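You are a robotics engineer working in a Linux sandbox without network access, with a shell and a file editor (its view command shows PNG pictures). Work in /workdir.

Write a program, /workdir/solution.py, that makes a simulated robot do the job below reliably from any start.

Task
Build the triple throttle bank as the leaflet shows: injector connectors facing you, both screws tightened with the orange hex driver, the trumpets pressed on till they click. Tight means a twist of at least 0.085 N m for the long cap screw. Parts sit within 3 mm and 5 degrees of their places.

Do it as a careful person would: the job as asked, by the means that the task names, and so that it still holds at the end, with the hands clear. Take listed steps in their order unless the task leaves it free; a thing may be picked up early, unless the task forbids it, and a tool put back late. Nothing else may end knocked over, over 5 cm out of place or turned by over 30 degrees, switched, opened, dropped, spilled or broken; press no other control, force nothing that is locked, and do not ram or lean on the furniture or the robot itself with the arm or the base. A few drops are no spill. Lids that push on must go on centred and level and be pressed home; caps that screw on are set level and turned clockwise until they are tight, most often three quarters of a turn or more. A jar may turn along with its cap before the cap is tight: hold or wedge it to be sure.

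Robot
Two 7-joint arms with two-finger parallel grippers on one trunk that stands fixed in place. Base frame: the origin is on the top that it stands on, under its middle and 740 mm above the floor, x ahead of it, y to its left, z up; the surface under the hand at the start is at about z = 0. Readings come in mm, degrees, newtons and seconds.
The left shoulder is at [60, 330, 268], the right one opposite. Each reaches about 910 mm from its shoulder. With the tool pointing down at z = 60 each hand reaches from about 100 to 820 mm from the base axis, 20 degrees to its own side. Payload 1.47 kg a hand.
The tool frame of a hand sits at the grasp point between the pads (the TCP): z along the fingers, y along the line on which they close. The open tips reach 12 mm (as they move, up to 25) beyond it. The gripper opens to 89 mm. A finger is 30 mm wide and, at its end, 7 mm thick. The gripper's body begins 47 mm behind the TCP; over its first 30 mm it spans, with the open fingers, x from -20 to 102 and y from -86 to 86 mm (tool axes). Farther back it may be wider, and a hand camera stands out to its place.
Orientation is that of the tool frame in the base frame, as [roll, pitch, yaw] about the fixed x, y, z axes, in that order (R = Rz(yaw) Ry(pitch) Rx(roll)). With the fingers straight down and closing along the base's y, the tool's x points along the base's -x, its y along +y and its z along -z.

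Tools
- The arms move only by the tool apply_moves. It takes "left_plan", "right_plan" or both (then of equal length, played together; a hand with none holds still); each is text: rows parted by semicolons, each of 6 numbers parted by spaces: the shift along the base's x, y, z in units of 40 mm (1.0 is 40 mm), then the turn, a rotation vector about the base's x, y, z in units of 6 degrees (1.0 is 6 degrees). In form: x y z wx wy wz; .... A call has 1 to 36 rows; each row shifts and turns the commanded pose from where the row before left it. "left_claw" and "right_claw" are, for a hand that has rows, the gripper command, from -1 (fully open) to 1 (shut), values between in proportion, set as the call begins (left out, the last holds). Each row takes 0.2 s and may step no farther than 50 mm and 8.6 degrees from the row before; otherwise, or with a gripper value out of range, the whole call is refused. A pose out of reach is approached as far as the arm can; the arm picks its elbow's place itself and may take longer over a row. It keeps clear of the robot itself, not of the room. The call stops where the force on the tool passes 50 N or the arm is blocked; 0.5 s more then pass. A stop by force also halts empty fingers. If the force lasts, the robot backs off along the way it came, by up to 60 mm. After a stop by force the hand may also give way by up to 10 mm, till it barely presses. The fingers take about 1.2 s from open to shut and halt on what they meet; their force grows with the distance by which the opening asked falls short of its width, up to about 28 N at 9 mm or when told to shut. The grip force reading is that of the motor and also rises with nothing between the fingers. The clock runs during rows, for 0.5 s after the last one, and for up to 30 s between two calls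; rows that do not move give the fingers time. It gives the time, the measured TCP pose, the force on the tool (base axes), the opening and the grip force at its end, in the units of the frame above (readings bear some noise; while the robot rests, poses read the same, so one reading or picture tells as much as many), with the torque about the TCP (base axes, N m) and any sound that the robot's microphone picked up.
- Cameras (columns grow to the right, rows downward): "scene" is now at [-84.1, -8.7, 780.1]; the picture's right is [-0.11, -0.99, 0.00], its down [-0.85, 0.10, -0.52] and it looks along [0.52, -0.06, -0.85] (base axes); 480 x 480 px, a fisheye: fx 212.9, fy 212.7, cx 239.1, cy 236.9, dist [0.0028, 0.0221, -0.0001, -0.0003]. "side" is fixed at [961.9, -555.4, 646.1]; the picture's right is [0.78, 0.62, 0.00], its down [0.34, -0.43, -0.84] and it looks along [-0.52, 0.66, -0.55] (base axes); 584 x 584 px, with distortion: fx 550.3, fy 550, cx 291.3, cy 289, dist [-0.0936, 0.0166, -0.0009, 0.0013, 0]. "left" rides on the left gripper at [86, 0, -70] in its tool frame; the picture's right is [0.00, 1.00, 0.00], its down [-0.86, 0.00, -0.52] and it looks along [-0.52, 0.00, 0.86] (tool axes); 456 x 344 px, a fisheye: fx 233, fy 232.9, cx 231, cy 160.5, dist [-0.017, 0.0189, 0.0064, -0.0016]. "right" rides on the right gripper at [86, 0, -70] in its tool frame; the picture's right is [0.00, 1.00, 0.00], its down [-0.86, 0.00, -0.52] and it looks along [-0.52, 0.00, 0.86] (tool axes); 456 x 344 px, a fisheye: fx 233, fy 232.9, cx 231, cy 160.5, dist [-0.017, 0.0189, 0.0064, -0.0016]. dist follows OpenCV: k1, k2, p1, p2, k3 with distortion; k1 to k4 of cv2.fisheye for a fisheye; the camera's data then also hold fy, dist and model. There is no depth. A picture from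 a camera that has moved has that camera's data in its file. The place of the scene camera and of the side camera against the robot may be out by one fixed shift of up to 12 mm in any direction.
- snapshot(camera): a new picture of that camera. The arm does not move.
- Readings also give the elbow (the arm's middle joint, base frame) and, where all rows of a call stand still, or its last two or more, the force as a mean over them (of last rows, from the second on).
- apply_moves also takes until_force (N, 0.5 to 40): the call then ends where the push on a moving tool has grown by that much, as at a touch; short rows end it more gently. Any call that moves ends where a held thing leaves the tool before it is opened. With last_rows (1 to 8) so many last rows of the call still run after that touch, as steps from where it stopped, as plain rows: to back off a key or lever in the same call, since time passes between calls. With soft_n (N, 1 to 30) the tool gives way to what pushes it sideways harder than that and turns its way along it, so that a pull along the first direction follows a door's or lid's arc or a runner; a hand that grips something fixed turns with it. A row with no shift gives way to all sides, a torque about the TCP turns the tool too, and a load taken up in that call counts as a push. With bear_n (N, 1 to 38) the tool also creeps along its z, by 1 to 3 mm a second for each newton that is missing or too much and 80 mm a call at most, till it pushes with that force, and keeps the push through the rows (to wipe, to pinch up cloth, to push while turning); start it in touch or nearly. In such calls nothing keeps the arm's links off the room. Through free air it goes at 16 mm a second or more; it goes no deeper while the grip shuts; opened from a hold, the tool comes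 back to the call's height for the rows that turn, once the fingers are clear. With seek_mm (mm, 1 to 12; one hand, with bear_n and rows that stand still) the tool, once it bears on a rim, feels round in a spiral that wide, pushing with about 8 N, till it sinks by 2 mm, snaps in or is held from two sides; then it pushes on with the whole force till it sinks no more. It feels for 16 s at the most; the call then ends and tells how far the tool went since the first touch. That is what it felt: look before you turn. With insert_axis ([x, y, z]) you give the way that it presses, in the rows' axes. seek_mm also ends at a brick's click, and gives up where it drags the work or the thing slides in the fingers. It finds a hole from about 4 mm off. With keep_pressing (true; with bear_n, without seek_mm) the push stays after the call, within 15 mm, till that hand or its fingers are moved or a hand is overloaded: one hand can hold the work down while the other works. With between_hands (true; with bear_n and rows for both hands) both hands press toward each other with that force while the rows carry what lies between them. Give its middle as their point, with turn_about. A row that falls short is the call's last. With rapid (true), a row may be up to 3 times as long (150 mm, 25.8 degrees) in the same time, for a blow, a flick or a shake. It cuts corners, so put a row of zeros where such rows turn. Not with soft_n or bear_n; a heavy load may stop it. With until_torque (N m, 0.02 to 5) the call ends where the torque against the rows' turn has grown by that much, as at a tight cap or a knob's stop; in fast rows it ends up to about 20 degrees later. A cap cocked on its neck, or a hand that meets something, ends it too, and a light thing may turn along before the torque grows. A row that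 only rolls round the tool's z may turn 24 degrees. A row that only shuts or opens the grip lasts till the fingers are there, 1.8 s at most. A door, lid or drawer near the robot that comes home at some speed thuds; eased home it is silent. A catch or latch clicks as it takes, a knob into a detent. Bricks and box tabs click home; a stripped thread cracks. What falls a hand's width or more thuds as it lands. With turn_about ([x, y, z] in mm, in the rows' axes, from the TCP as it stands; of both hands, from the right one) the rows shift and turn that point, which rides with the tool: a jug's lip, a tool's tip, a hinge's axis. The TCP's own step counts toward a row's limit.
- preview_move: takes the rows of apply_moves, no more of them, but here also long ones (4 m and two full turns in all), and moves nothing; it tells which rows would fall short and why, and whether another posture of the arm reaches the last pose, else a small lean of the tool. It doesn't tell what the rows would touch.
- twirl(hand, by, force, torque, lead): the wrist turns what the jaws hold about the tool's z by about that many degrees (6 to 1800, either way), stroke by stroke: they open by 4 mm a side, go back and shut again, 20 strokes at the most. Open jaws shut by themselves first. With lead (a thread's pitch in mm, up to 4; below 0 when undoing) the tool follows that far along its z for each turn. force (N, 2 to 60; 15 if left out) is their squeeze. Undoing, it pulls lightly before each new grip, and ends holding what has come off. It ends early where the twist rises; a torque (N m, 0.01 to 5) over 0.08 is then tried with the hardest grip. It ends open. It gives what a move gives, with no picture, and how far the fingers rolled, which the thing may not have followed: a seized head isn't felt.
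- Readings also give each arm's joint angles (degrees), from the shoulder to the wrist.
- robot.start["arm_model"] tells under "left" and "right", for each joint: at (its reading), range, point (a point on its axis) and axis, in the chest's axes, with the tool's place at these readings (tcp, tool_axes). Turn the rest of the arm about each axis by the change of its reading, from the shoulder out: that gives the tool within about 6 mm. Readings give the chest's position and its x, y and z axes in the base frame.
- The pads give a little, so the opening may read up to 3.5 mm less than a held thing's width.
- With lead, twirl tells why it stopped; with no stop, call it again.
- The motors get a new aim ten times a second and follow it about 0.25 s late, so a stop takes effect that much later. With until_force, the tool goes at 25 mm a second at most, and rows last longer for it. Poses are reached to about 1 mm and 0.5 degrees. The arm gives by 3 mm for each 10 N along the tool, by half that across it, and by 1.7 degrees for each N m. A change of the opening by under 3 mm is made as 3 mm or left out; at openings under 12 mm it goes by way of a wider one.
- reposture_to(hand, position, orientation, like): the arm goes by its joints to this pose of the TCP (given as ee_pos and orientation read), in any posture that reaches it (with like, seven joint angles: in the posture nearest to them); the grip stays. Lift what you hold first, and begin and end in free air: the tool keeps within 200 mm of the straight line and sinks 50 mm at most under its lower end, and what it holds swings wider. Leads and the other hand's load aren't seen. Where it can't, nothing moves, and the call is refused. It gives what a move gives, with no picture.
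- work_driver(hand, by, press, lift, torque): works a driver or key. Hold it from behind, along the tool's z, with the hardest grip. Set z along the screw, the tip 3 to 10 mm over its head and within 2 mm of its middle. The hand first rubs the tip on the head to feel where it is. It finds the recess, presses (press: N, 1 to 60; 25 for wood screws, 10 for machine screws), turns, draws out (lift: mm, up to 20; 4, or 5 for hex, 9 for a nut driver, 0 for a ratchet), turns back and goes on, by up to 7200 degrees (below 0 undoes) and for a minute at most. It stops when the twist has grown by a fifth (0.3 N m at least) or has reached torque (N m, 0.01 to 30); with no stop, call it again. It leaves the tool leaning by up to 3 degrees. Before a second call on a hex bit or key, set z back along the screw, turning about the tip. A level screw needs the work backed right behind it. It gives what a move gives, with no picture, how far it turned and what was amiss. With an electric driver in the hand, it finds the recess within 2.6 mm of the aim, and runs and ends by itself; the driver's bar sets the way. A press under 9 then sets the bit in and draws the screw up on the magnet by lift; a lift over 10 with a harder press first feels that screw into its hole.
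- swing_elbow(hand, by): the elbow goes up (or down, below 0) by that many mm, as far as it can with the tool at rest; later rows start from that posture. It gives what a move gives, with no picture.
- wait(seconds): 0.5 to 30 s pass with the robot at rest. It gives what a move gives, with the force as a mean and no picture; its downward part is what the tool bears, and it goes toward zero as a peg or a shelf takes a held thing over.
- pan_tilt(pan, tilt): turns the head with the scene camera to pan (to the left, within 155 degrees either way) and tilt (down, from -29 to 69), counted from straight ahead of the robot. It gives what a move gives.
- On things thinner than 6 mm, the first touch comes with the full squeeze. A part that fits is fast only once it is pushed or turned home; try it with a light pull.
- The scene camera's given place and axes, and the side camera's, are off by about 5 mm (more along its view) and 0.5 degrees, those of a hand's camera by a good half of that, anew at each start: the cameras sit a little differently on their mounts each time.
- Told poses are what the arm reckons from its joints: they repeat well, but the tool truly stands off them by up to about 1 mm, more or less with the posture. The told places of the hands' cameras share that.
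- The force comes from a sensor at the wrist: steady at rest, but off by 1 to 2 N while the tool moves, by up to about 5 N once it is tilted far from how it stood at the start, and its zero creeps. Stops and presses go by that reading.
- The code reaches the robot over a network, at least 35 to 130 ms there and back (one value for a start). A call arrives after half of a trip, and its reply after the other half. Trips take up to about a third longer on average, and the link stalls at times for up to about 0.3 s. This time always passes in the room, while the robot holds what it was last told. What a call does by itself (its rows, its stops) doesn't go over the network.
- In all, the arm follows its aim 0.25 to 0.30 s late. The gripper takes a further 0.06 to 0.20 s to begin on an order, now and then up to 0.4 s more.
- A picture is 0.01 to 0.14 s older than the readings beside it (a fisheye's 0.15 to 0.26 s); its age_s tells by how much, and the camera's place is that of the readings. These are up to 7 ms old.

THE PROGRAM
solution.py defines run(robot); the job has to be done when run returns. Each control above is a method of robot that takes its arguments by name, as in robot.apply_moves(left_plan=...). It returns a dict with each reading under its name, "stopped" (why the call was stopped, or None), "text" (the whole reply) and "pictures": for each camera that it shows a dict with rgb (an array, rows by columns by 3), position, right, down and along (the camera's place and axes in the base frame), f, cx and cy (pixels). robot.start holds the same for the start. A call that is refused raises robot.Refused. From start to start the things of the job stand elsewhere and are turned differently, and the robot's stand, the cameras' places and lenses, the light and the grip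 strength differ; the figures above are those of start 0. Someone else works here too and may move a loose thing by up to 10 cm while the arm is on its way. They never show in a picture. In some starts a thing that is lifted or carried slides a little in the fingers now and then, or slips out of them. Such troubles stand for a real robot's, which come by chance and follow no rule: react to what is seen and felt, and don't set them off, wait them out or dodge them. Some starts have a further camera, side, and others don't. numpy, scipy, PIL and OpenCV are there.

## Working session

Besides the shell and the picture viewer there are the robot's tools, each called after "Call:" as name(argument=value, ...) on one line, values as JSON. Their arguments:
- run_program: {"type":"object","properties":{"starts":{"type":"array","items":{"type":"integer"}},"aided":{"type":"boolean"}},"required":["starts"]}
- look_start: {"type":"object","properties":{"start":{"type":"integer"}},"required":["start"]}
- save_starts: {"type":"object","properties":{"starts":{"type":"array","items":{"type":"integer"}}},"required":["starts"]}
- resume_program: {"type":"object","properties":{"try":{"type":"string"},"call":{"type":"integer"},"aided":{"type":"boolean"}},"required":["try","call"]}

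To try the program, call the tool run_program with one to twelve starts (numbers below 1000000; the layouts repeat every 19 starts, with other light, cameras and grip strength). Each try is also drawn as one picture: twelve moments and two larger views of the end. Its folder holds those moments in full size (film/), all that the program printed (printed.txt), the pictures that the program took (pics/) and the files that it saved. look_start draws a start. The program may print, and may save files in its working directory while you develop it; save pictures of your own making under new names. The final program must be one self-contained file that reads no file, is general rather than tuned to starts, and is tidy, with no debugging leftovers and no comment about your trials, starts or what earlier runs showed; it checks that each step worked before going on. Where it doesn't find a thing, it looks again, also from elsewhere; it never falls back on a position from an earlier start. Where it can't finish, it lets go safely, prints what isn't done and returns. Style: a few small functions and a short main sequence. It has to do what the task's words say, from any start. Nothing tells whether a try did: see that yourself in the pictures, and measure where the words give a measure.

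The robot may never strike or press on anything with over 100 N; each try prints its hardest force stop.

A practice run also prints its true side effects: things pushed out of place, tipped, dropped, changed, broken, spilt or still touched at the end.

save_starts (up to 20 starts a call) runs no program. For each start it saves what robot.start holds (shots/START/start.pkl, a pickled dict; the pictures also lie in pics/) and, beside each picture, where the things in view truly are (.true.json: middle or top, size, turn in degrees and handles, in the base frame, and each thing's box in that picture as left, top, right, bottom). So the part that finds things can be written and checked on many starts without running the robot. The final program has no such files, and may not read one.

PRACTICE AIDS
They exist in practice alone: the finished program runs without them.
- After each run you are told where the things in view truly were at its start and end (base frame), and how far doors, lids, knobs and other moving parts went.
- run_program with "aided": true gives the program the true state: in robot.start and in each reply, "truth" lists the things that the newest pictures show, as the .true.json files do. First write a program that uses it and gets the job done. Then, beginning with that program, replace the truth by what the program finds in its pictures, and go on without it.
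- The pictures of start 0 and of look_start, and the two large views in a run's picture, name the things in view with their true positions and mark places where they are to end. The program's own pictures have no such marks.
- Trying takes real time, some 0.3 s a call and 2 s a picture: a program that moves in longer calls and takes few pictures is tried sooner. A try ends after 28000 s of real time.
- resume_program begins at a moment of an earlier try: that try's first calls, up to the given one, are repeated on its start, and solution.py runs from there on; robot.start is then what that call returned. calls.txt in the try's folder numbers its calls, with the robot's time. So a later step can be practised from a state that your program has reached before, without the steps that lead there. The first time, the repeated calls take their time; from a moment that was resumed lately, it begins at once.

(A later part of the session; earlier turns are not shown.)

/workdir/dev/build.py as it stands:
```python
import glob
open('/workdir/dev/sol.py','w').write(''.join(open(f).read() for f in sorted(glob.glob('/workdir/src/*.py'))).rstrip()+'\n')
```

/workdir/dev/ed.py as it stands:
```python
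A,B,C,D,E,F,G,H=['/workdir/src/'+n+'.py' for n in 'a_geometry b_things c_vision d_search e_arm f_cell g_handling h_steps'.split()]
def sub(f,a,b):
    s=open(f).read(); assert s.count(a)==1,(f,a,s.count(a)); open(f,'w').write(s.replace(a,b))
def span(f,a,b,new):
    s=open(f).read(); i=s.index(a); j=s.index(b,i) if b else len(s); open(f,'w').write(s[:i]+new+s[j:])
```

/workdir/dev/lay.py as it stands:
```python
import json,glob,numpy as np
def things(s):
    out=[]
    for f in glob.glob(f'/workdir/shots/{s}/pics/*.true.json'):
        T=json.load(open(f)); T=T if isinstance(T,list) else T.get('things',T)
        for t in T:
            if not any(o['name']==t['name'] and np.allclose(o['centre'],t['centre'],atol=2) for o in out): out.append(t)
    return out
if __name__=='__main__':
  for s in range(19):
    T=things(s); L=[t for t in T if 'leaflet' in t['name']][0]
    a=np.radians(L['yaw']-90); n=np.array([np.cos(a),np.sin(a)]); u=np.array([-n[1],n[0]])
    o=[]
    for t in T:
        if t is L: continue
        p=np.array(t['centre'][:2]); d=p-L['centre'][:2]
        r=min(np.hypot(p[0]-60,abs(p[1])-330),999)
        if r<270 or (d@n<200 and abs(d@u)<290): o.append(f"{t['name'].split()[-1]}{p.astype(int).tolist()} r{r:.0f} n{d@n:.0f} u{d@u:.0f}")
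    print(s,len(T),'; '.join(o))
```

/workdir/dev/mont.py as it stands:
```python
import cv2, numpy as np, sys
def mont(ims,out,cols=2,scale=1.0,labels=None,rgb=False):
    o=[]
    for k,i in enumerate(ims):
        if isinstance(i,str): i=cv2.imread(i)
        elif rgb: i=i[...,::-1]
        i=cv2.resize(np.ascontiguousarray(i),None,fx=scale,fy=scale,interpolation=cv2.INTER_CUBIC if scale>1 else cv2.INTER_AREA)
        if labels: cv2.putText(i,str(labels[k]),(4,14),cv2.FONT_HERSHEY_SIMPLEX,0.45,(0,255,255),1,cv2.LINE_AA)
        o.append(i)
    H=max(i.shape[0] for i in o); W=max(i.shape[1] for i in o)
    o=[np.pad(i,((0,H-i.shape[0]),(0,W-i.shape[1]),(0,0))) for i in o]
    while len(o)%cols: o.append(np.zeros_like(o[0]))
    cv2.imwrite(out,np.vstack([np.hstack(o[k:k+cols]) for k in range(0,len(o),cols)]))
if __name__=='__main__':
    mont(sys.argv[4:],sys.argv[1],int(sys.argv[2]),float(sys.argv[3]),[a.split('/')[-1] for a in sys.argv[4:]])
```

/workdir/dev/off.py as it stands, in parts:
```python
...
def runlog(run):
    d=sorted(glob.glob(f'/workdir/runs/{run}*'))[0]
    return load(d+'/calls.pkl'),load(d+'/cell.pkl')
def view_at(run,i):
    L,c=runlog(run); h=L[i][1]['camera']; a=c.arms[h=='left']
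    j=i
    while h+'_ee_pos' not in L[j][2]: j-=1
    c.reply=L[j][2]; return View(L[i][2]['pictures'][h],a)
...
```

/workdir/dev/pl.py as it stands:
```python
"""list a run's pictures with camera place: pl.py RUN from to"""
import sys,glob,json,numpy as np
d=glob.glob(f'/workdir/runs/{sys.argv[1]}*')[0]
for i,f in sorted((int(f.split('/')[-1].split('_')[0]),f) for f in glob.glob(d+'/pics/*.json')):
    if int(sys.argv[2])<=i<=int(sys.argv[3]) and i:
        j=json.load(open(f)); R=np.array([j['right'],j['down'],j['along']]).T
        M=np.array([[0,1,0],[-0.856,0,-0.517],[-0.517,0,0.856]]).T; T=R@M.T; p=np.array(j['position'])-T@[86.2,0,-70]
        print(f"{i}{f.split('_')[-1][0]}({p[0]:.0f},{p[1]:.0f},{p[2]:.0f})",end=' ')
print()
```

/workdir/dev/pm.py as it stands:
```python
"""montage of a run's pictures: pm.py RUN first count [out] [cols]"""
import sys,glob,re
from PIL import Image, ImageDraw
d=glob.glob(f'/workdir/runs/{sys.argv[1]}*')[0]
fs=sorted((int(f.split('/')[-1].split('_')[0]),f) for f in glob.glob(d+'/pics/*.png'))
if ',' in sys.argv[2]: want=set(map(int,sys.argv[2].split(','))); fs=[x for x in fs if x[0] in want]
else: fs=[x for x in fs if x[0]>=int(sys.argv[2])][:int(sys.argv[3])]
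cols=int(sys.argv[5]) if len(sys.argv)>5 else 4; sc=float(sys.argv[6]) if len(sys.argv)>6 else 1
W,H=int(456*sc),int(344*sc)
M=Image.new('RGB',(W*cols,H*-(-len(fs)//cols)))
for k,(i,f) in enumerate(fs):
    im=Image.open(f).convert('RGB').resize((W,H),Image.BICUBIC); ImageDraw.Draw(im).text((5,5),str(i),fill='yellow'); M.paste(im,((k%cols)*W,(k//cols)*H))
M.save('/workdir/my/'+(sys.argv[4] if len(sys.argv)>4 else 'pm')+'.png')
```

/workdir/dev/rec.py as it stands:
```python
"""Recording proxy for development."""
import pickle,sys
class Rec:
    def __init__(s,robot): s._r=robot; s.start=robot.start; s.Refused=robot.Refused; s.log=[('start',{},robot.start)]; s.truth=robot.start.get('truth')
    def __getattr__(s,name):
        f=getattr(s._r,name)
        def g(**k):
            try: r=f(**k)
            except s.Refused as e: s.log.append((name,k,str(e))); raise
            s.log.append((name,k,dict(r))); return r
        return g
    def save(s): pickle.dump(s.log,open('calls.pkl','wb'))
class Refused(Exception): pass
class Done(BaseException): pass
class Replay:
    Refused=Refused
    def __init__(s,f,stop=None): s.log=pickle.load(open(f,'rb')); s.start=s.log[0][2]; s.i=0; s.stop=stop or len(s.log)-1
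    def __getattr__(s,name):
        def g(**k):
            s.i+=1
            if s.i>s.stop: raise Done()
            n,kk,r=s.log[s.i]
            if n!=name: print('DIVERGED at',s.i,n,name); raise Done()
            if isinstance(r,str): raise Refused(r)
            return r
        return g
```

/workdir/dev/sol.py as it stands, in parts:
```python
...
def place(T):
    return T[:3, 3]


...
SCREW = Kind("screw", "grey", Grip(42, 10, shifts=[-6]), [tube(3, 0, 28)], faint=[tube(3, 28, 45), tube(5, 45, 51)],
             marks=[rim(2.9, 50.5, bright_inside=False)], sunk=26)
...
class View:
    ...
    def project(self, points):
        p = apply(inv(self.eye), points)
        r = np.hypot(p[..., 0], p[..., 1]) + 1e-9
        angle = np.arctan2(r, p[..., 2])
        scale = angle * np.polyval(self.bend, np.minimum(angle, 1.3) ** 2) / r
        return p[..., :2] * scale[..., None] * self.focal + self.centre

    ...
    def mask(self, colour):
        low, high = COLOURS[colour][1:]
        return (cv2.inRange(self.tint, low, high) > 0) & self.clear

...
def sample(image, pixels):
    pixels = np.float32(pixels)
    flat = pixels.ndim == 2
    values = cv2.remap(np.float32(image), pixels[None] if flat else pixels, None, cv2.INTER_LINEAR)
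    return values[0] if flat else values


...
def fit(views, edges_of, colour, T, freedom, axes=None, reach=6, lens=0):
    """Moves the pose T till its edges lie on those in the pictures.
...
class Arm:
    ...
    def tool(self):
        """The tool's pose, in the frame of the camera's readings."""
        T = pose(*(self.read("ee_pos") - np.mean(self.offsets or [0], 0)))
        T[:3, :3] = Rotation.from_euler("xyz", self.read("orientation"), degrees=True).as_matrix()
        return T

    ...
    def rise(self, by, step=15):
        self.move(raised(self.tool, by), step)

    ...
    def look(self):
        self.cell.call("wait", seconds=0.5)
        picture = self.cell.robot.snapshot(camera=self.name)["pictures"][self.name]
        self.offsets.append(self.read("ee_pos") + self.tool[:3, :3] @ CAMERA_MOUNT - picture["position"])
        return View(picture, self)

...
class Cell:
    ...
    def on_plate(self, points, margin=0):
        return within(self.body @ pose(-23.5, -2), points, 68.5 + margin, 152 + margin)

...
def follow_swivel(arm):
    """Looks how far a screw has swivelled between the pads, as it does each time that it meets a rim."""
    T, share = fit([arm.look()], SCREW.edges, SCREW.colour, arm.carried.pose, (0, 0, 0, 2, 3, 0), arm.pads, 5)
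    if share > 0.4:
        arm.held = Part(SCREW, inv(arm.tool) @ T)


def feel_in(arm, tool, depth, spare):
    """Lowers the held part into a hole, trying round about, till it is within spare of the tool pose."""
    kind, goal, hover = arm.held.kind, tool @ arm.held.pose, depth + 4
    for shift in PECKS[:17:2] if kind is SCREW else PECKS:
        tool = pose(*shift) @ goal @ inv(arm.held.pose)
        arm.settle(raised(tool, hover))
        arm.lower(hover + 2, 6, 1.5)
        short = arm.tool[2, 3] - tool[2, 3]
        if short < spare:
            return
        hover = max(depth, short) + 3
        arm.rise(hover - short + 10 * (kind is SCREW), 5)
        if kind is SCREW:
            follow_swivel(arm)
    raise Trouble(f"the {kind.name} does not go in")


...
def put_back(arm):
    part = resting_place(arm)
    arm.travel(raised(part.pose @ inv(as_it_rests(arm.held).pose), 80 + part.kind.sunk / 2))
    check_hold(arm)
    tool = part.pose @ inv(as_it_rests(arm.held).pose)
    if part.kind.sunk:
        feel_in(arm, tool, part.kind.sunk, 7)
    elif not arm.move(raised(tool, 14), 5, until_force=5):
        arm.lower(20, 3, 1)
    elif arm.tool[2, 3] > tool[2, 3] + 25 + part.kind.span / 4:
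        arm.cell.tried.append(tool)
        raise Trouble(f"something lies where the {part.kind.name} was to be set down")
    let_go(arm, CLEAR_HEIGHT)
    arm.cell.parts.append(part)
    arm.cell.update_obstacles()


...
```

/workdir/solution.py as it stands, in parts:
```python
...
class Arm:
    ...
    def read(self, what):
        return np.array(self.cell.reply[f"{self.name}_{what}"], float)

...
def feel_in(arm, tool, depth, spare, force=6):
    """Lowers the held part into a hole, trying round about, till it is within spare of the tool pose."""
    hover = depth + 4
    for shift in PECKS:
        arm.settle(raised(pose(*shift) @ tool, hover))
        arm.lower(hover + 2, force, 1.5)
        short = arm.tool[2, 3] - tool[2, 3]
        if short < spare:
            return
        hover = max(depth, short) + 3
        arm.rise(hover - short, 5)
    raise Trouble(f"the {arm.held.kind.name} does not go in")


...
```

```bash
cd /workdir && cp runs/056_start56/solution.py solution.py && f=runs/063_start59/trace.txt; n=$(grep -n "> still_in_place" $f | head -1 | cut -d: -f1); tail -n +$n $f | grep -v "fit_body\|fit_part () trumpet\|fallen inj" | cut -c1-150 | sed 's/^ *//' | awk '/> take_off/{p=1} p' | head -75; grep -n "missed" $f
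```

```text
> take_off 
#577 706s repos r [420.4 -469.7 319.8 h0.0] F [ 0.4  0.1 -0.2] w 23.7  
> plan_grasp left screw[474.4 15.2 56.5 h-0.0] s1.00
< plan_grasp ([6.0 -0.0 66.9 h0.0] True)
#578 708s apply l [419.7 470.1 319.4 h0.1] F [0.  0.  1.2] w 21.6 {'left_claw': 0.5056179775280899} 
#579 710s repos l [479.2 14.1 161.2 h-0.1 t0.3] F [0.  0.  1.4] w 21.6  
#581 look TRUE spacer [475.0, 15.0, 75.0] y138.0 t0 TRUE screw [475.0, 15.0, 82.0] y101.0 t0
= fit_part () screw[474.4 15.2 56.5 h-0.0] s1.00 -> screw[474.5 14.8 56.5 h-0.0] s1.00
> take left screw[474.5 14.8 56.5 h-0.0] s1.00 [6.0 -0.0 66.9 h0.0] 18
#582 712s apply l [481.5 14.8 142.1 h0.0] F [ 0.1 -0.2  1. ] w 21.6 {'until_force': 8} 
#583 713s apply l [480.5 14.8 142.2 h0.0] F [-0.1  0.1  1.2] w 21.6 {'until_force': 8} 
#584 715s apply l [480.9 15.8 124.6 h0.0] F [-0.1  0.   1.3] w 21.6 {'until_force': 8} 
#585 716s apply l [480.3 14.7 123.2 h0.0] F [0.  0.  1.3] w 21.6 {'until_force': 8} 
#586 718s apply l [480.2 15.6 123.3 h0.0] F [-0.3  2.2  1.5] w 9.6 {'left_claw': 1.0} 
#588 look TRUE spacer [475.0, 15.0, 75.0] y138.0 t0 TRUE screw [475.0, 15.0, 82.0] y101.0 t0
= fit_part () screw[474.5 14.8 56.5 h-0.0] s1.00 -> screw[473.8 14.9 56.5 h-0.0] s0.75
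#589 720s apply l [480.2 17.3 123.0 h17.9] F [0.3 1.8 1. ] w 9.6 {'until_force': 8} 
#590 722s apply l [480.2 16.1 136.5 h18.0] F [-0.3  0.1  1.1] w 9.6 {'until_force': 10} 
#591 723s apply l [479.7 16.5 204.1 h18.0] F [-0.1 -0.3  0.8] w 9.6  
> put_back left
> resting_place left
< resting_place screw[490.3 203.2 4.0 h-0.0] s1.00
#592 725s repos l [496.6 203.5 163.2 h0.1 t0.5] F [ 0.  -0.1  1.1] w 9.6  
> check_hold left
#594 HELD screw err(tool) [ 1.7  0.6 -1.1] tilt 1 dyaw  w 9.6
SLIDE grey [ 0.7  0.4 -1.3] tilt 0.8 s0.56
< check_hold 
> feel_in left [496.7 203.0 70.8 h0.0] 26 7
#595 730s apply l [496.3 203.4 101.3 h0.1 t0.5] F [-0.2 -0.1  1. ] w 9.6 {'until_force': 8} 
#596 731s apply l [496.6 203.4 100.6 h0.1 t0.5] F [-0.2  0.   1. ] w 9.6 {'until_force': 8} 
#597 733s apply l [497.1 203.4 95.5 h0.1 t0.5] F [ 0.  -0.2  1.1] w 9.6 {'until_force': 6} {'stopped': "stopped in row 7 (left hand): the force 
#598 734s apply l [497.1 203.3 110.3 h0.1 t0.5] F [0. 0. 1.] w 9.6  
> follow_swivel left
#600 HELD screw err(tool) [ 0.1  0.7 -1. ] tilt 2 dyaw  w 9.6
SLIDE grey [ 1.7  0.9 -0. ] tilt 2.1 s0.47
#601 736s apply l [497.7 203.2 99.4 h0.2 t2.0] F [-0.1 -0.2  1. ] w 9.6 {'until_force': 8} 
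#602 741s apply l [497.5 203.2 78.3 h0.1 t2.2] F [ 0.  -0.1  1. ] w 9.6 {'until_force': 6} {'stopped': "stopped in row 18 (left hand): the force
#603 743s apply l [497.2 203.0 110.3 h0.1 t2.2] F [-0.1 -0.1  1.2] w 9.6  
> follow_swivel left
#605 HELD screw err(tool) [ 1.1  0.5 -1.2] tilt 1 dyaw  w 9.6
SLIDE grey [ 3.7  0.8 -0.3] tilt 4.5 s0.47
#606 745s apply l [498.1 202.8 99.3 h0.2 t6.6] F [0.1 0.1 1. ] w 9.6 {'until_force': 8} 
#607 746s apply l [497.7 201.9 98.1 h0.2 t6.6] F [0.  0.1 1.3] w 9.6 {'until_force': 8} 
#608 747s apply l [498.4 202.9 99.2 h0.2 t6.6] F [-0.1  0.   1.1] w 9.6 {'until_force': 8} 
#609 748s apply l [498.3 202.8 99.1 h0.2 t6.6] F [-0.1  0.2  1. ] w 9.6 {'until_force': 8} 
#610 749s apply l [497.6 201.7 98.9 h0.2 t6.6] F [-0.1  0.   1.1] w 9.6 {'until_force': 8} 
#611 751s apply l [498.9 201.9 94.7 h0.2 t6.6] F [ 0.4 -0.1  1.6] w 9.6 {'until_force': 6} {'stopped': "stopped in row 7 (left hand): the force 
#612 752s apply l [497.9 202.3 108.5 h0.2 t6.6] F [-0.1  0.1  1. ] w 9.6  
> follow_swivel left
#614 HELD screw err(tool) [-1.7  0.2 -0.9] tilt 8 dyaw  w 9.6
SLIDE grey [ 3.1  0.9 -0.5] tilt 3.7 s0.49
#615 754s apply l [501.2 201.2 98.4 h0.4 t10.8] F [0.3 0.1 0.8] w 9.6 {'until_force': 8} 
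#616 755s apply l [499.5 201.1 98.0 h0.3 t10.7] F [0.3 0.  0.9] w 9.6 {'until_force': 8} 
#617 756s apply l [499.6 201.0 98.1 h0.3 t10.7] F [0.3 0.1 0.9] w 9.6 {'until_force': 8} 
#618 757s apply l [501.1 201.4 99.1 h0.3 t10.7] F [0.1 0.1 0.9] w 9.6 {'until_force': 8} 
#619 758s apply l [500.9 201.3 99.1 h0.3 t10.7] F [0.1 0.  0.9] w 9.6 {'until_force': 8} 
#620 760s apply l [500.7 201.9 93.2 h0.3 t10.7] F [0.  0.  1.1] w 9.6 {'until_force': 6} {'stopped': "stopped in row 7 (left hand): the force on
#621 761s apply l [500.6 201.6 108.7 h0.3 t10.7] F [0.  0.2 1. ] w 9.6  
> follow_swivel left
#623 HELD screw err(tool) [-4.2 -0.2 -1.5] tilt 14 dyaw  w 9.6
SLIDE grey [ 3.1 -0.8 -0.6] tilt 3.8 s0.35
#624 764s apply l [501.1 202.9 98.2 h0.4 t10.7] F [0.  0.1 1.1] w 9.6 {'until_force': 8} 
#625 766s apply l [501.9 203.0 92.4 h0.4 t10.8] F [-0.2  0.2  1.7] w 9.6 {'until_force': 6} {'stopped': "stopped in row 8 (left hand): the force
#626 767s apply l [500.8 202.5 109.0 h0.3 t10.7] F [0.1 0.1 0.8] w 9.6  
> follow_swivel left
#628 HELD screw err(tool) [-5.4 -1.3 -1.1] tilt 17 dyaw  w 9.6
SLIDE grey [ 3.5  0.  -0.8] tilt 4.3 s0.40
#629 770s apply l [500.7 204.2 97.3 h0.6 t14.5] F [0.1 0.3 1.1] w 9.6 {'until_force': 8} 
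#630 771s apply l [500.9 204.0 97.2 h0.6 t14.5] F [0.1 0.3 1.1] w 9.6 {'until_force': 8} 
#631 772s apply l [500.8 203.7 98.3 h0.6 t14.5] F [0.1 0.4 1.2] w 9.6 {'until_force': 8} 
#632 774s apply l [502.4 203.6 90.0 h0.6 t14.6] F [-0.2  0.5  1. ] w 9.6 {'until_force': 6} {'stopped': "stopped in row 10 (left hand): the forc
#633 776s apply l [500.4 203.0 107.5 h0.6 t14.5] F [-0.2  0.4  0.8] w 9.6  
> follow_swivel left
#635 HELD screw err(tool) [-8.2 -0.9 -0.8] tilt 25 dyaw  w 9.6
SLIDE grey [-0.3 -0.2  0.1] tilt -0.3 s0.44
1448:    ! take the screw was missed
1449:  ! fetch the screw was missed
1450:PRINT Trouble: the screw was missed.
1556:    ! take the screw was missed
1557:  ! fetch the screw was missed
1558:PRINT Trouble: the screw was missed.
```

```bash
cd /workdir/dev && cat > e65.py <<'E'
from ed import *
sub(G,"""    T, share = fit([arm.look()], SCREW.edges""","""    arm.rise(10, 5)
    T, share = fit([arm.look()], SCREW.edges""")
sub(G,"""        arm.rise(hover - short + 10 * (kind is SCREW), 5)
        if kind is SCREW:
""","""        arm.rise(hover - short, 5)
        if kind is SCREW and arm.cell.on_plate(place(goal)):  # it does not show against its block
""")
sub(G,"feel_in(arm, tool, part.kind.sunk, 7)","feel_in(arm, tool, part.kind.sunk, 12)")
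E
python3 e65.py && python3 build.py && python3 lint.py | head -2 && cd .. && cp dev/sol.py solution.py && cp -r src src_064 && md5sum solution.py
```

```text
lines 1576 max len 117
long fit 37
8a833bc52e6cb9adbaa36adf4d9596d5  solution.py
```

Call:
run_program(starts=[66,67,68,69,70,71,72,73,74,75])

```text
start 66: the simulator could not run this start; take another

start 67: the simulator could not run this start; take another

start 68: the simulator could not run this start; take another

start 69: the simulator could not run this start; take another

start 70: the simulator could not run this start; take another

start 71: the simulator could not run this start; take another

start 72: the simulator could not run this start; take another

start 73: the simulator could not run this start; take another

start 74: the simulator could not run this start; take another

start 75: the simulator could not run this start; take another
```

```bash
cd /workdir && ls runs | tail -5; df -h /workdir /tmp | cat; free -m; du -sh runs; python3 -c "import ast;ast.parse(open('solution.py').read());print('parses')"; ps aux --sort=-%cpu | head -5 | cut -c1-160
```

```text
064_start71
064_start72
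064_start73
064_start74
064_start75
Filesystem      Size  Used Avail Use% Mounted on
/dev/vda        252G   11G   71G  14% /
/dev/vda        252G   11G   71G  14% /
               total        used        free      shared  buff/cache   available
Mem:            3987         378        3449          13         416        3608
Swap:              0           0           0
8.8G	runs
parses
USER       PID %CPU %MEM    VSZ   RSS TTY      STAT START   TIME COMMAND
root         1  0.3  0.3  68424 15648 ?        S<Ll  2026   5:39 /process_api --firecracker-init --addr 0.0.0.0:2024 --max-ws-buffer-size 32768 --block-local-co
root     16283  0.2  0.0      0     0 ?        I    05:14   0:34 [kdamond.0]
root     18174  0.1  0.0      0     0 ?        I    08:38   0:00 [kworker/0:1-virtio_vsock]
```

```bash
cd /workdir && ls -la runs/064_start66 runs/064_start75; cat runs/064_start66/printed.txt runs/064_start66/calls.txt 2>/dev/null | tail -5; python3 -c "import solution; print('imports')"; rm -rf __pycache__
```

```text
runs/064_start66:
total 88
drwxr-xr-x   4 agent agent  4096 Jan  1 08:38 .
drwxr-xr-x 146 agent agent  4096 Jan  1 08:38 ..
drwxr-xr-x   2 agent agent  4096 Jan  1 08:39 .link
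drwxr-xr-x   2 agent agent  4096 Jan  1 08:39 pics
-rw-r--r--   1 agent agent     0 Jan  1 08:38 printed.txt
-rw-r--r--   1 agent agent 71467 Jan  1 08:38 solution.py

runs/064_start75:
total 88
drwxr-xr-x   4 agent agent  4096 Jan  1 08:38 .
drwxr-xr-x 146 agent agent  4096 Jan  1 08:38 ..
drwxr-xr-x   2 agent agent  4096 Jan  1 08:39 .link
drwxr-xr-x   2 agent agent  4096 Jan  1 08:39 pics
-rw-r--r--   1 agent agent     0 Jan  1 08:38 printed.txt
-rw-r--r--   1 agent agent 71467 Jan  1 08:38 solution.py
imports
```

Call:
run_program(starts=[76])

```text
start 76: the program ran to its end; ended at 2048 s after 1258 calls; force stops 0; side effects: none; picture: runs/065_start76/film.png
truly, at the start (base frame, mm): seat seal middle [520.0, -141.0, 6.0], turned 170.0 degrees; rail injector middle [486.0, -298.0, 34.0], turned 125.0 degrees; seat seal middle [526.0, -53.0, 6.0], turned -125.0 degrees; rail injector middle [448.0, -90.0, 34.0], turned 101.0 degrees; seat seal middle [607.0, -121.0, 6.0], turned 161.0 degrees; rail injector middle [300.0, -252.0, 34.0], turned -69.0 degrees; rail spacer middle [560.0, 48.0, 15.0], turned -28.0 degrees; rail spacer middle [385.0, -102.0, 15.0], turned -65.0 degrees; fuel rail middle [617.0, 83.0, 16.0], turned 91.0 degrees; long cap screw middle [490.0, 303.0, 30.0], turned 90.0 degrees; long cap screw middle [490.0, 347.0, 30.0], turned 90.0 degrees; intake trumpet middle [409.0, 280.0, 23.0], turned 95.0 degrees; intake trumpet middle [471.0, 534.0, 23.0], turned 142.0 degrees; intake trumpet middle [527.0, 221.0, 23.0], turned -44.0 degrees; triple bank leaflet middle [227.0, 3.0, 133.0], turned 83.0 degrees; large hex driver middle [570.0, 425.0, 80.0], turned 90.0 degrees
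truly, at the end (base frame, mm): seat seal middle [450.0, 155.0, 51.0], turned 154.0 degrees; rail injector middle [457.0, 155.0, 69.0], turned 90.0 degrees; seat seal middle [450.0, 75.0, 51.0], turned -127.0 degrees; rail injector middle [457.0, -5.0, 69.0], turned 90.0 degrees; seat seal middle [450.0, -5.0, 51.0], turned 134.0 degrees; rail injector middle [457.0, 75.0, 69.0], turned 89.0 degrees; rail spacer middle [475.0, 35.0, 75.0], turned 2.0 degrees; rail spacer middle [475.0, 115.0, 75.0], turned -123.0 degrees; fuel rail middle [462.0, 87.0, 106.0], turned 90.0 degrees; long cap screw middle [475.0, 115.0, 76.0], turned 74.0 degrees; long cap screw middle [475.0, 35.0, 76.0], turned 62.0 degrees; intake trumpet middle [409.0, 280.0, 23.0], turned 95.0 degrees; intake trumpet middle [471.0, 534.0, 23.0], turned 142.0 degrees; intake trumpet middle [527.0, 221.0, 23.0], turned -44.0 degrees; large hex driver middle [657.0, 582.0, 13.0], turned 49.0 degrees
Trouble: the spacer is not in its place.
Trouble: the driver slipped out of the fingers.
Trouble: no driver was found.
Trouble: no driver was found.
Trouble: no driver was found.
Trouble: no driver was found.
Trouble: no driver was found.
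Trouble: no driver was found.
Trouble: no driver was found.
Trouble: no driver was found.
Trouble: no driver was found.
Not done: putting the driver back, setting the connectors straight, the trumpets, finding every part in its place at the end
```

```bash
cd /workdir && python3 dev/pl.py 065_start76 760 1000 | cut -c1-2500
```

```text
762l(360,299,209) 765l(619,150,210) 768l(489,150,210) 771l(361,149,210) 775r(620,-1,210) 778r(490,0,210) 781r(360,1,210) 784r(619,-149,210) 787r(490,-150,210) 790r(361,-149,210) 794r(619,-299,210) 797r(491,-299,210) 800r(361,-299,210) 803r(619,-450,210) 806r(490,-450,210) 809r(361,-449,210) 812r(359,-449,210) 815r(490,-449,210) 818r(360,-300,210) 821r(489,-300,210) 824r(619,-450,210) 827r(620,-300,210) 830r(360,-149,210) 833r(489,-150,210) 836r(619,-149,210) 839r(361,-0,210) 842r(490,1,210) 845r(619,0,210) 849l(360,150,210) 852l(490,149,210) 855l(619,150,210) 859l(360,299,210) 862l(490,300,210) 865l(621,299,210) 868l(360,449,210) 871l(490,449,210) 874l(620,449,210) 877l(620,449,210) 880l(490,449,210) 883l(620,299,210) 886l(490,299,210) 889l(360,449,210) 892l(619,151,210) 895l(359,299,210) 898l(490,149,210) 901l(360,150,210) 905r(620,-1,211) 908r(490,1,210) 911r(360,0,210) 914r(619,-149,210) 917r(491,-149,210) 920r(360,-149,211) 923r(619,-298,210) 926r(489,-299,210) 930r(360,-299,210) 933r(619,-449,210) 936r(490,-449,210) 939r(361,-450,210) 942r(361,-450,210) 945r(489,-450,210) 948r(359,-300,210) 951r(489,-299,210) 954r(620,-449,211) 957r(620,-301,210) 960r(361,-149,211) 963r(491,-150,210) 966r(620,-150,210) 969r(361,0,210) 972r(489,1,210) 975r(619,1,210) 979l(359,149,210) 982l(490,149,209) 985l(620,150,210) 988l(360,299,209) 991l(490,299,210) 994l(620,299,210) 997l(360,449,209) 1000l(490,449,210) 
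```

View /workdir/runs/065_start76/film.png

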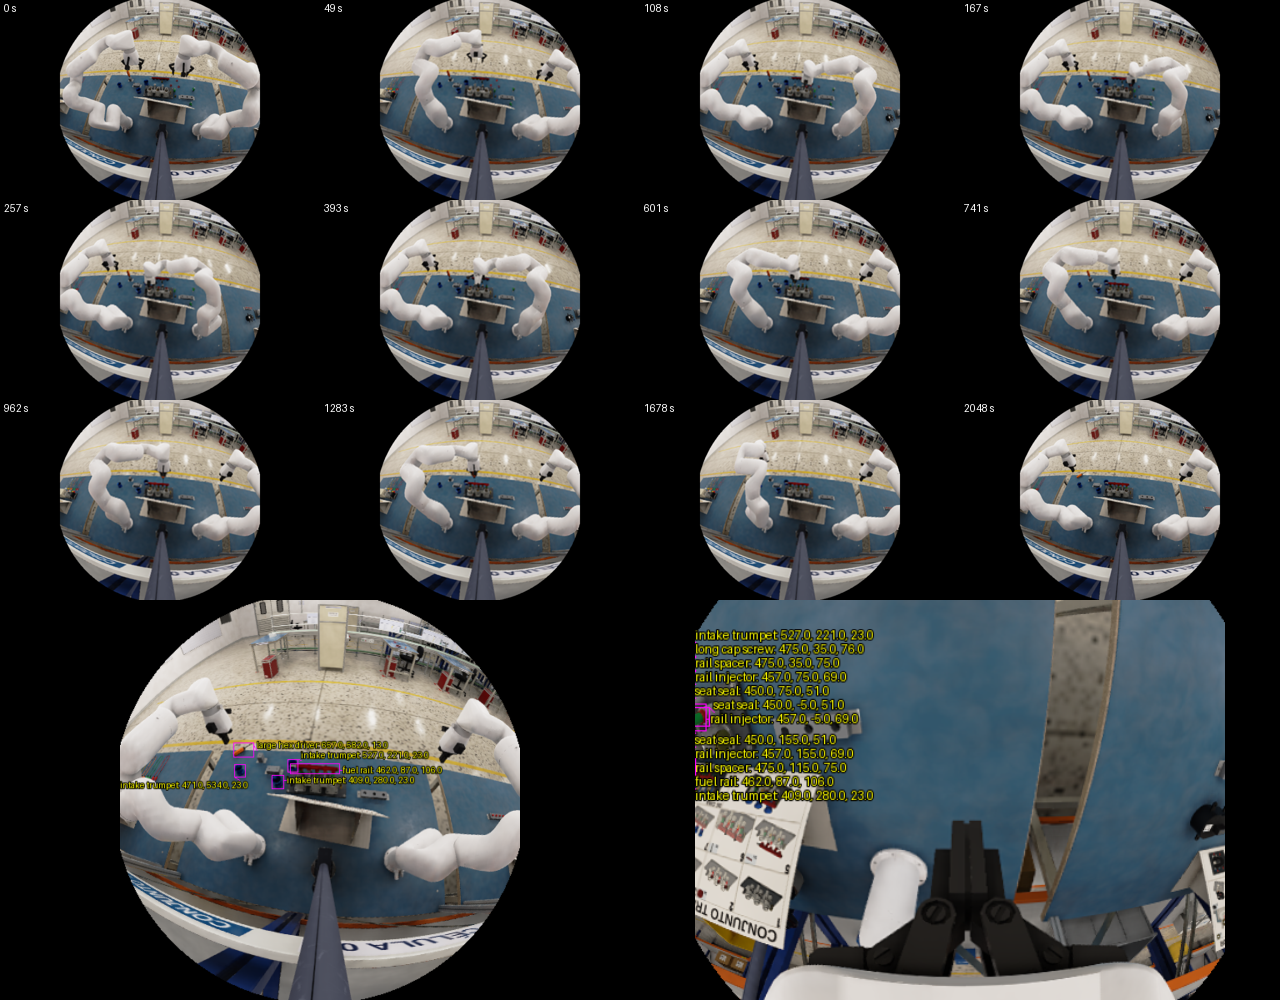

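```bash
cd /workdir && python3 dev/pl.py 065_start76 700 761 | cut -c1-900; python3 dev/pm.py 065_start76 871,874,877,880 0 out 2 1.6
```

```text
717l(475,114,296) 744l(569,417,256) 747l(620,450,210) 750l(490,449,210) 753l(620,299,210) 756l(490,299,210) 759l(360,449,209) 
```

View /workdir/my/out.png

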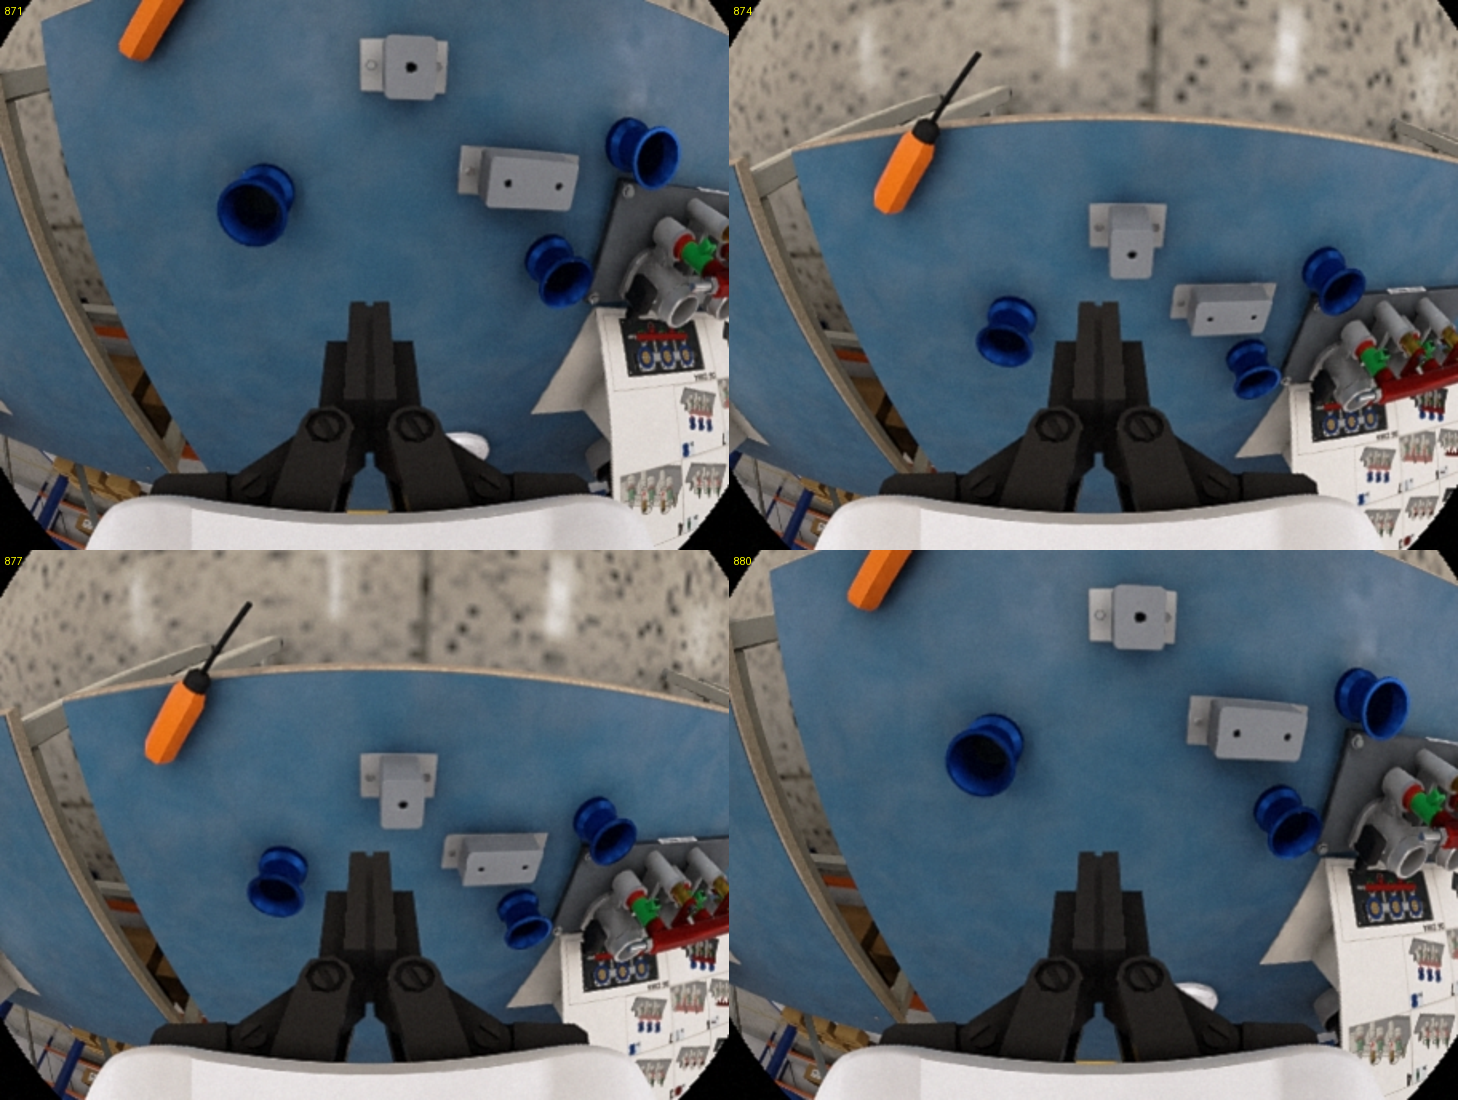

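```bash
cd /workdir/dev && cat > ext.py <<'E'
from off import *
G=np.stack(np.meshgrid(np.arange(100,850,4.),np.arange(-850,850,4.),indexing='ij'),-1); P=np.dstack([G,np.zeros(G.shape[:2])])
for run in '049_start27 049_start28 049_start30 049_start31 049_start32 050_start29 050_start33 050_start35 050_start36 050_start37 052_start38 052_start39 052_start40 052_start41 052_start42 052_start43 054_start55 062_start57 062_start59'.split():
    L,c=runlog(run); ids=[i for i,l in enumerate(L) if l[0]=='snapshot'][:20]
    bare=np.zeros(G.shape[:2],bool)
    for i in ids:
        v=view_at(run,i)
        if v.tool[2,3]>280: bare|=sample(v.mask('bench')*1.,v.project(P))>0.5
    bare=cv2.morphologyEx(np.uint8(bare),cv2.MORPH_OPEN,np.ones((4,4)))
    n,lab,st,_=cv2.connectedComponentsWithStats(bare); k=1+st[1:,4].argmax(); m=lab==k
    row=lambda x:(G[0,m[int((x-100)/4)],1][[0,-1]] if m[int((x-100)/4)].any() else None)
    col=lambda y:G[m[:,int((y+850)/4)],0,0].max()
    print(run,'body',place(c.body)[:2].round(),'y@300',row(300),'y@600',row(600),'x@-400,0,400',[col(y) for y in (-400,0,400)])
E
python3 ext.py; grep -n "BENCH\b" ../src/*.py
```

```text
049_start27 body [449.  74.] y@300 [-590.  746.] y@600 [-586.  742.] x@-400,0,400 [np.float64(656.0), np.float64(656.0), np.float64(656.0)]
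049_start28 body [451. -24.] y@300 [-694.  646.] y@600 [-670.  646.] x@-400,0,400 [np.float64(656.0), np.float64(656.0), np.float64(656.0)]
049_start30 body [450. -75.] y@300 [-738.  598.] y@600 [-734.  598.] x@-400,0,400 [np.float64(656.0), np.float64(656.0), np.float64(656.0)]
049_start31 body [450. -24.] y@300 [-690.  646.] y@600 [-682.  646.] x@-400,0,400 [np.float64(656.0), np.float64(656.0), np.float64(656.0)]
049_start32 body [ 450. -125.] y@300 [-790.  546.] y@600 [-786.  546.] x@-400,0,400 [np.float64(660.0), np.float64(656.0), np.float64(656.0)]
050_start29 body [449. -25.] y@300 [-694.  646.] y@600 [-654.  646.] x@-400,0,400 [np.float64(656.0), np.float64(656.0), np.float64(656.0)]
050_start33 body [450.  75.] y@300 [-590.  746.] y@600 [-586.  746.] x@-400,0,400 [np.float64(656.0), np.float64(656.0), np.float64(656.0)]
050_start35 body [451. -25.] y@300 [-690.  646.] y@600 [-654.  646.] x@-400,0,400 [np.float64(656.0), np.float64(656.0), np.float64(656.0)]
050_start36 body [450. -25.] y@300 [-694.  646.] y@600 [-662.  646.] x@-400,0,400 [np.float64(656.0), np.float64(656.0), np.float64(656.0)]
050_start37 body [451.  76.] y@300 [-590.  746.] y@600 [-582.  746.] x@-400,0,400 [np.float64(656.0), np.float64(656.0), np.float64(656.0)]
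052_start38 body [450.  75.] y@300 [-590.  746.] y@600 [-566.  746.] x@-400,0,400 [np.float64(656.0), np.float64(656.0), np.float64(656.0)]
052_start39 body [449. -25.] y@300 [-690.  650.] y@600 [-686.  646.] x@-400,0,400 [np.float64(656.0), np.float64(656.0), np.float64(656.0)]
052_start40 body [449. -25.] y@300 [-694.  646.] y@600 [-686.  646.] x@-400,0,400 [np.float64(656.0), np.float64(656.0), np.float64(656.0)]
052_start41 body [450. -25.] y@300 [-694.  646.] y@600 [-658.  646.] x@-400,0,400 [np.float64(656.0), np.float64(656.0), np.float64(656.0)]
052_start42 body [451. -25.] y@300 [-694.  646.] y@600 [-686.  646.] x@-400,0,400 [np.float64(656.0), np.float64(660.0), np.float64(656.0)]
052_start43 body [450. -24.] y@300 [-694.  646.] y@600 [-686.  646.] x@-400,0,400 [np.float64(660.0), np.float64(656.0), np.float64(656.0)]
054_start55 body [452. -25.] y@300 [-694.  646.] y@600 [-690.  650.] x@-400,0,400 [np.float64(656.0), np.float64(660.0), np.float64(660.0)]
062_start57 body [451.  75.] y@300 [-590.  746.] y@600 [-582.  746.] x@-400,0,400 [np.float64(656.0), np.float64(656.0), np.float64(656.0)]
062_start59 body [450. -25.] y@300 [-694.  646.] y@600 [-658.  646.] x@-400,0,400 [np.float64(656.0), np.float64(656.0), np.float64(656.0)]
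../src/f_cell.py:8:BENCH = np.array([700, 598])  # how far ahead and aside things can lie
../src/f_cell.py:142:        gaps = np.min([cdist(spots[:, :2], things[:, :2]).min(1), *(BENCH - abs(spots[:, :2])).T], 0)
../src/f_cell.py:154:        return (100 < point[0] and (abs(point[:2]) < BENCH).all() and not within(self.leaflet, point, 93, 207)
../src/g_handling.py:250:        return kind.sunk or ((abs(apply(T @ hold, kind.corners)[:, :2]) < BENCH).all()
```

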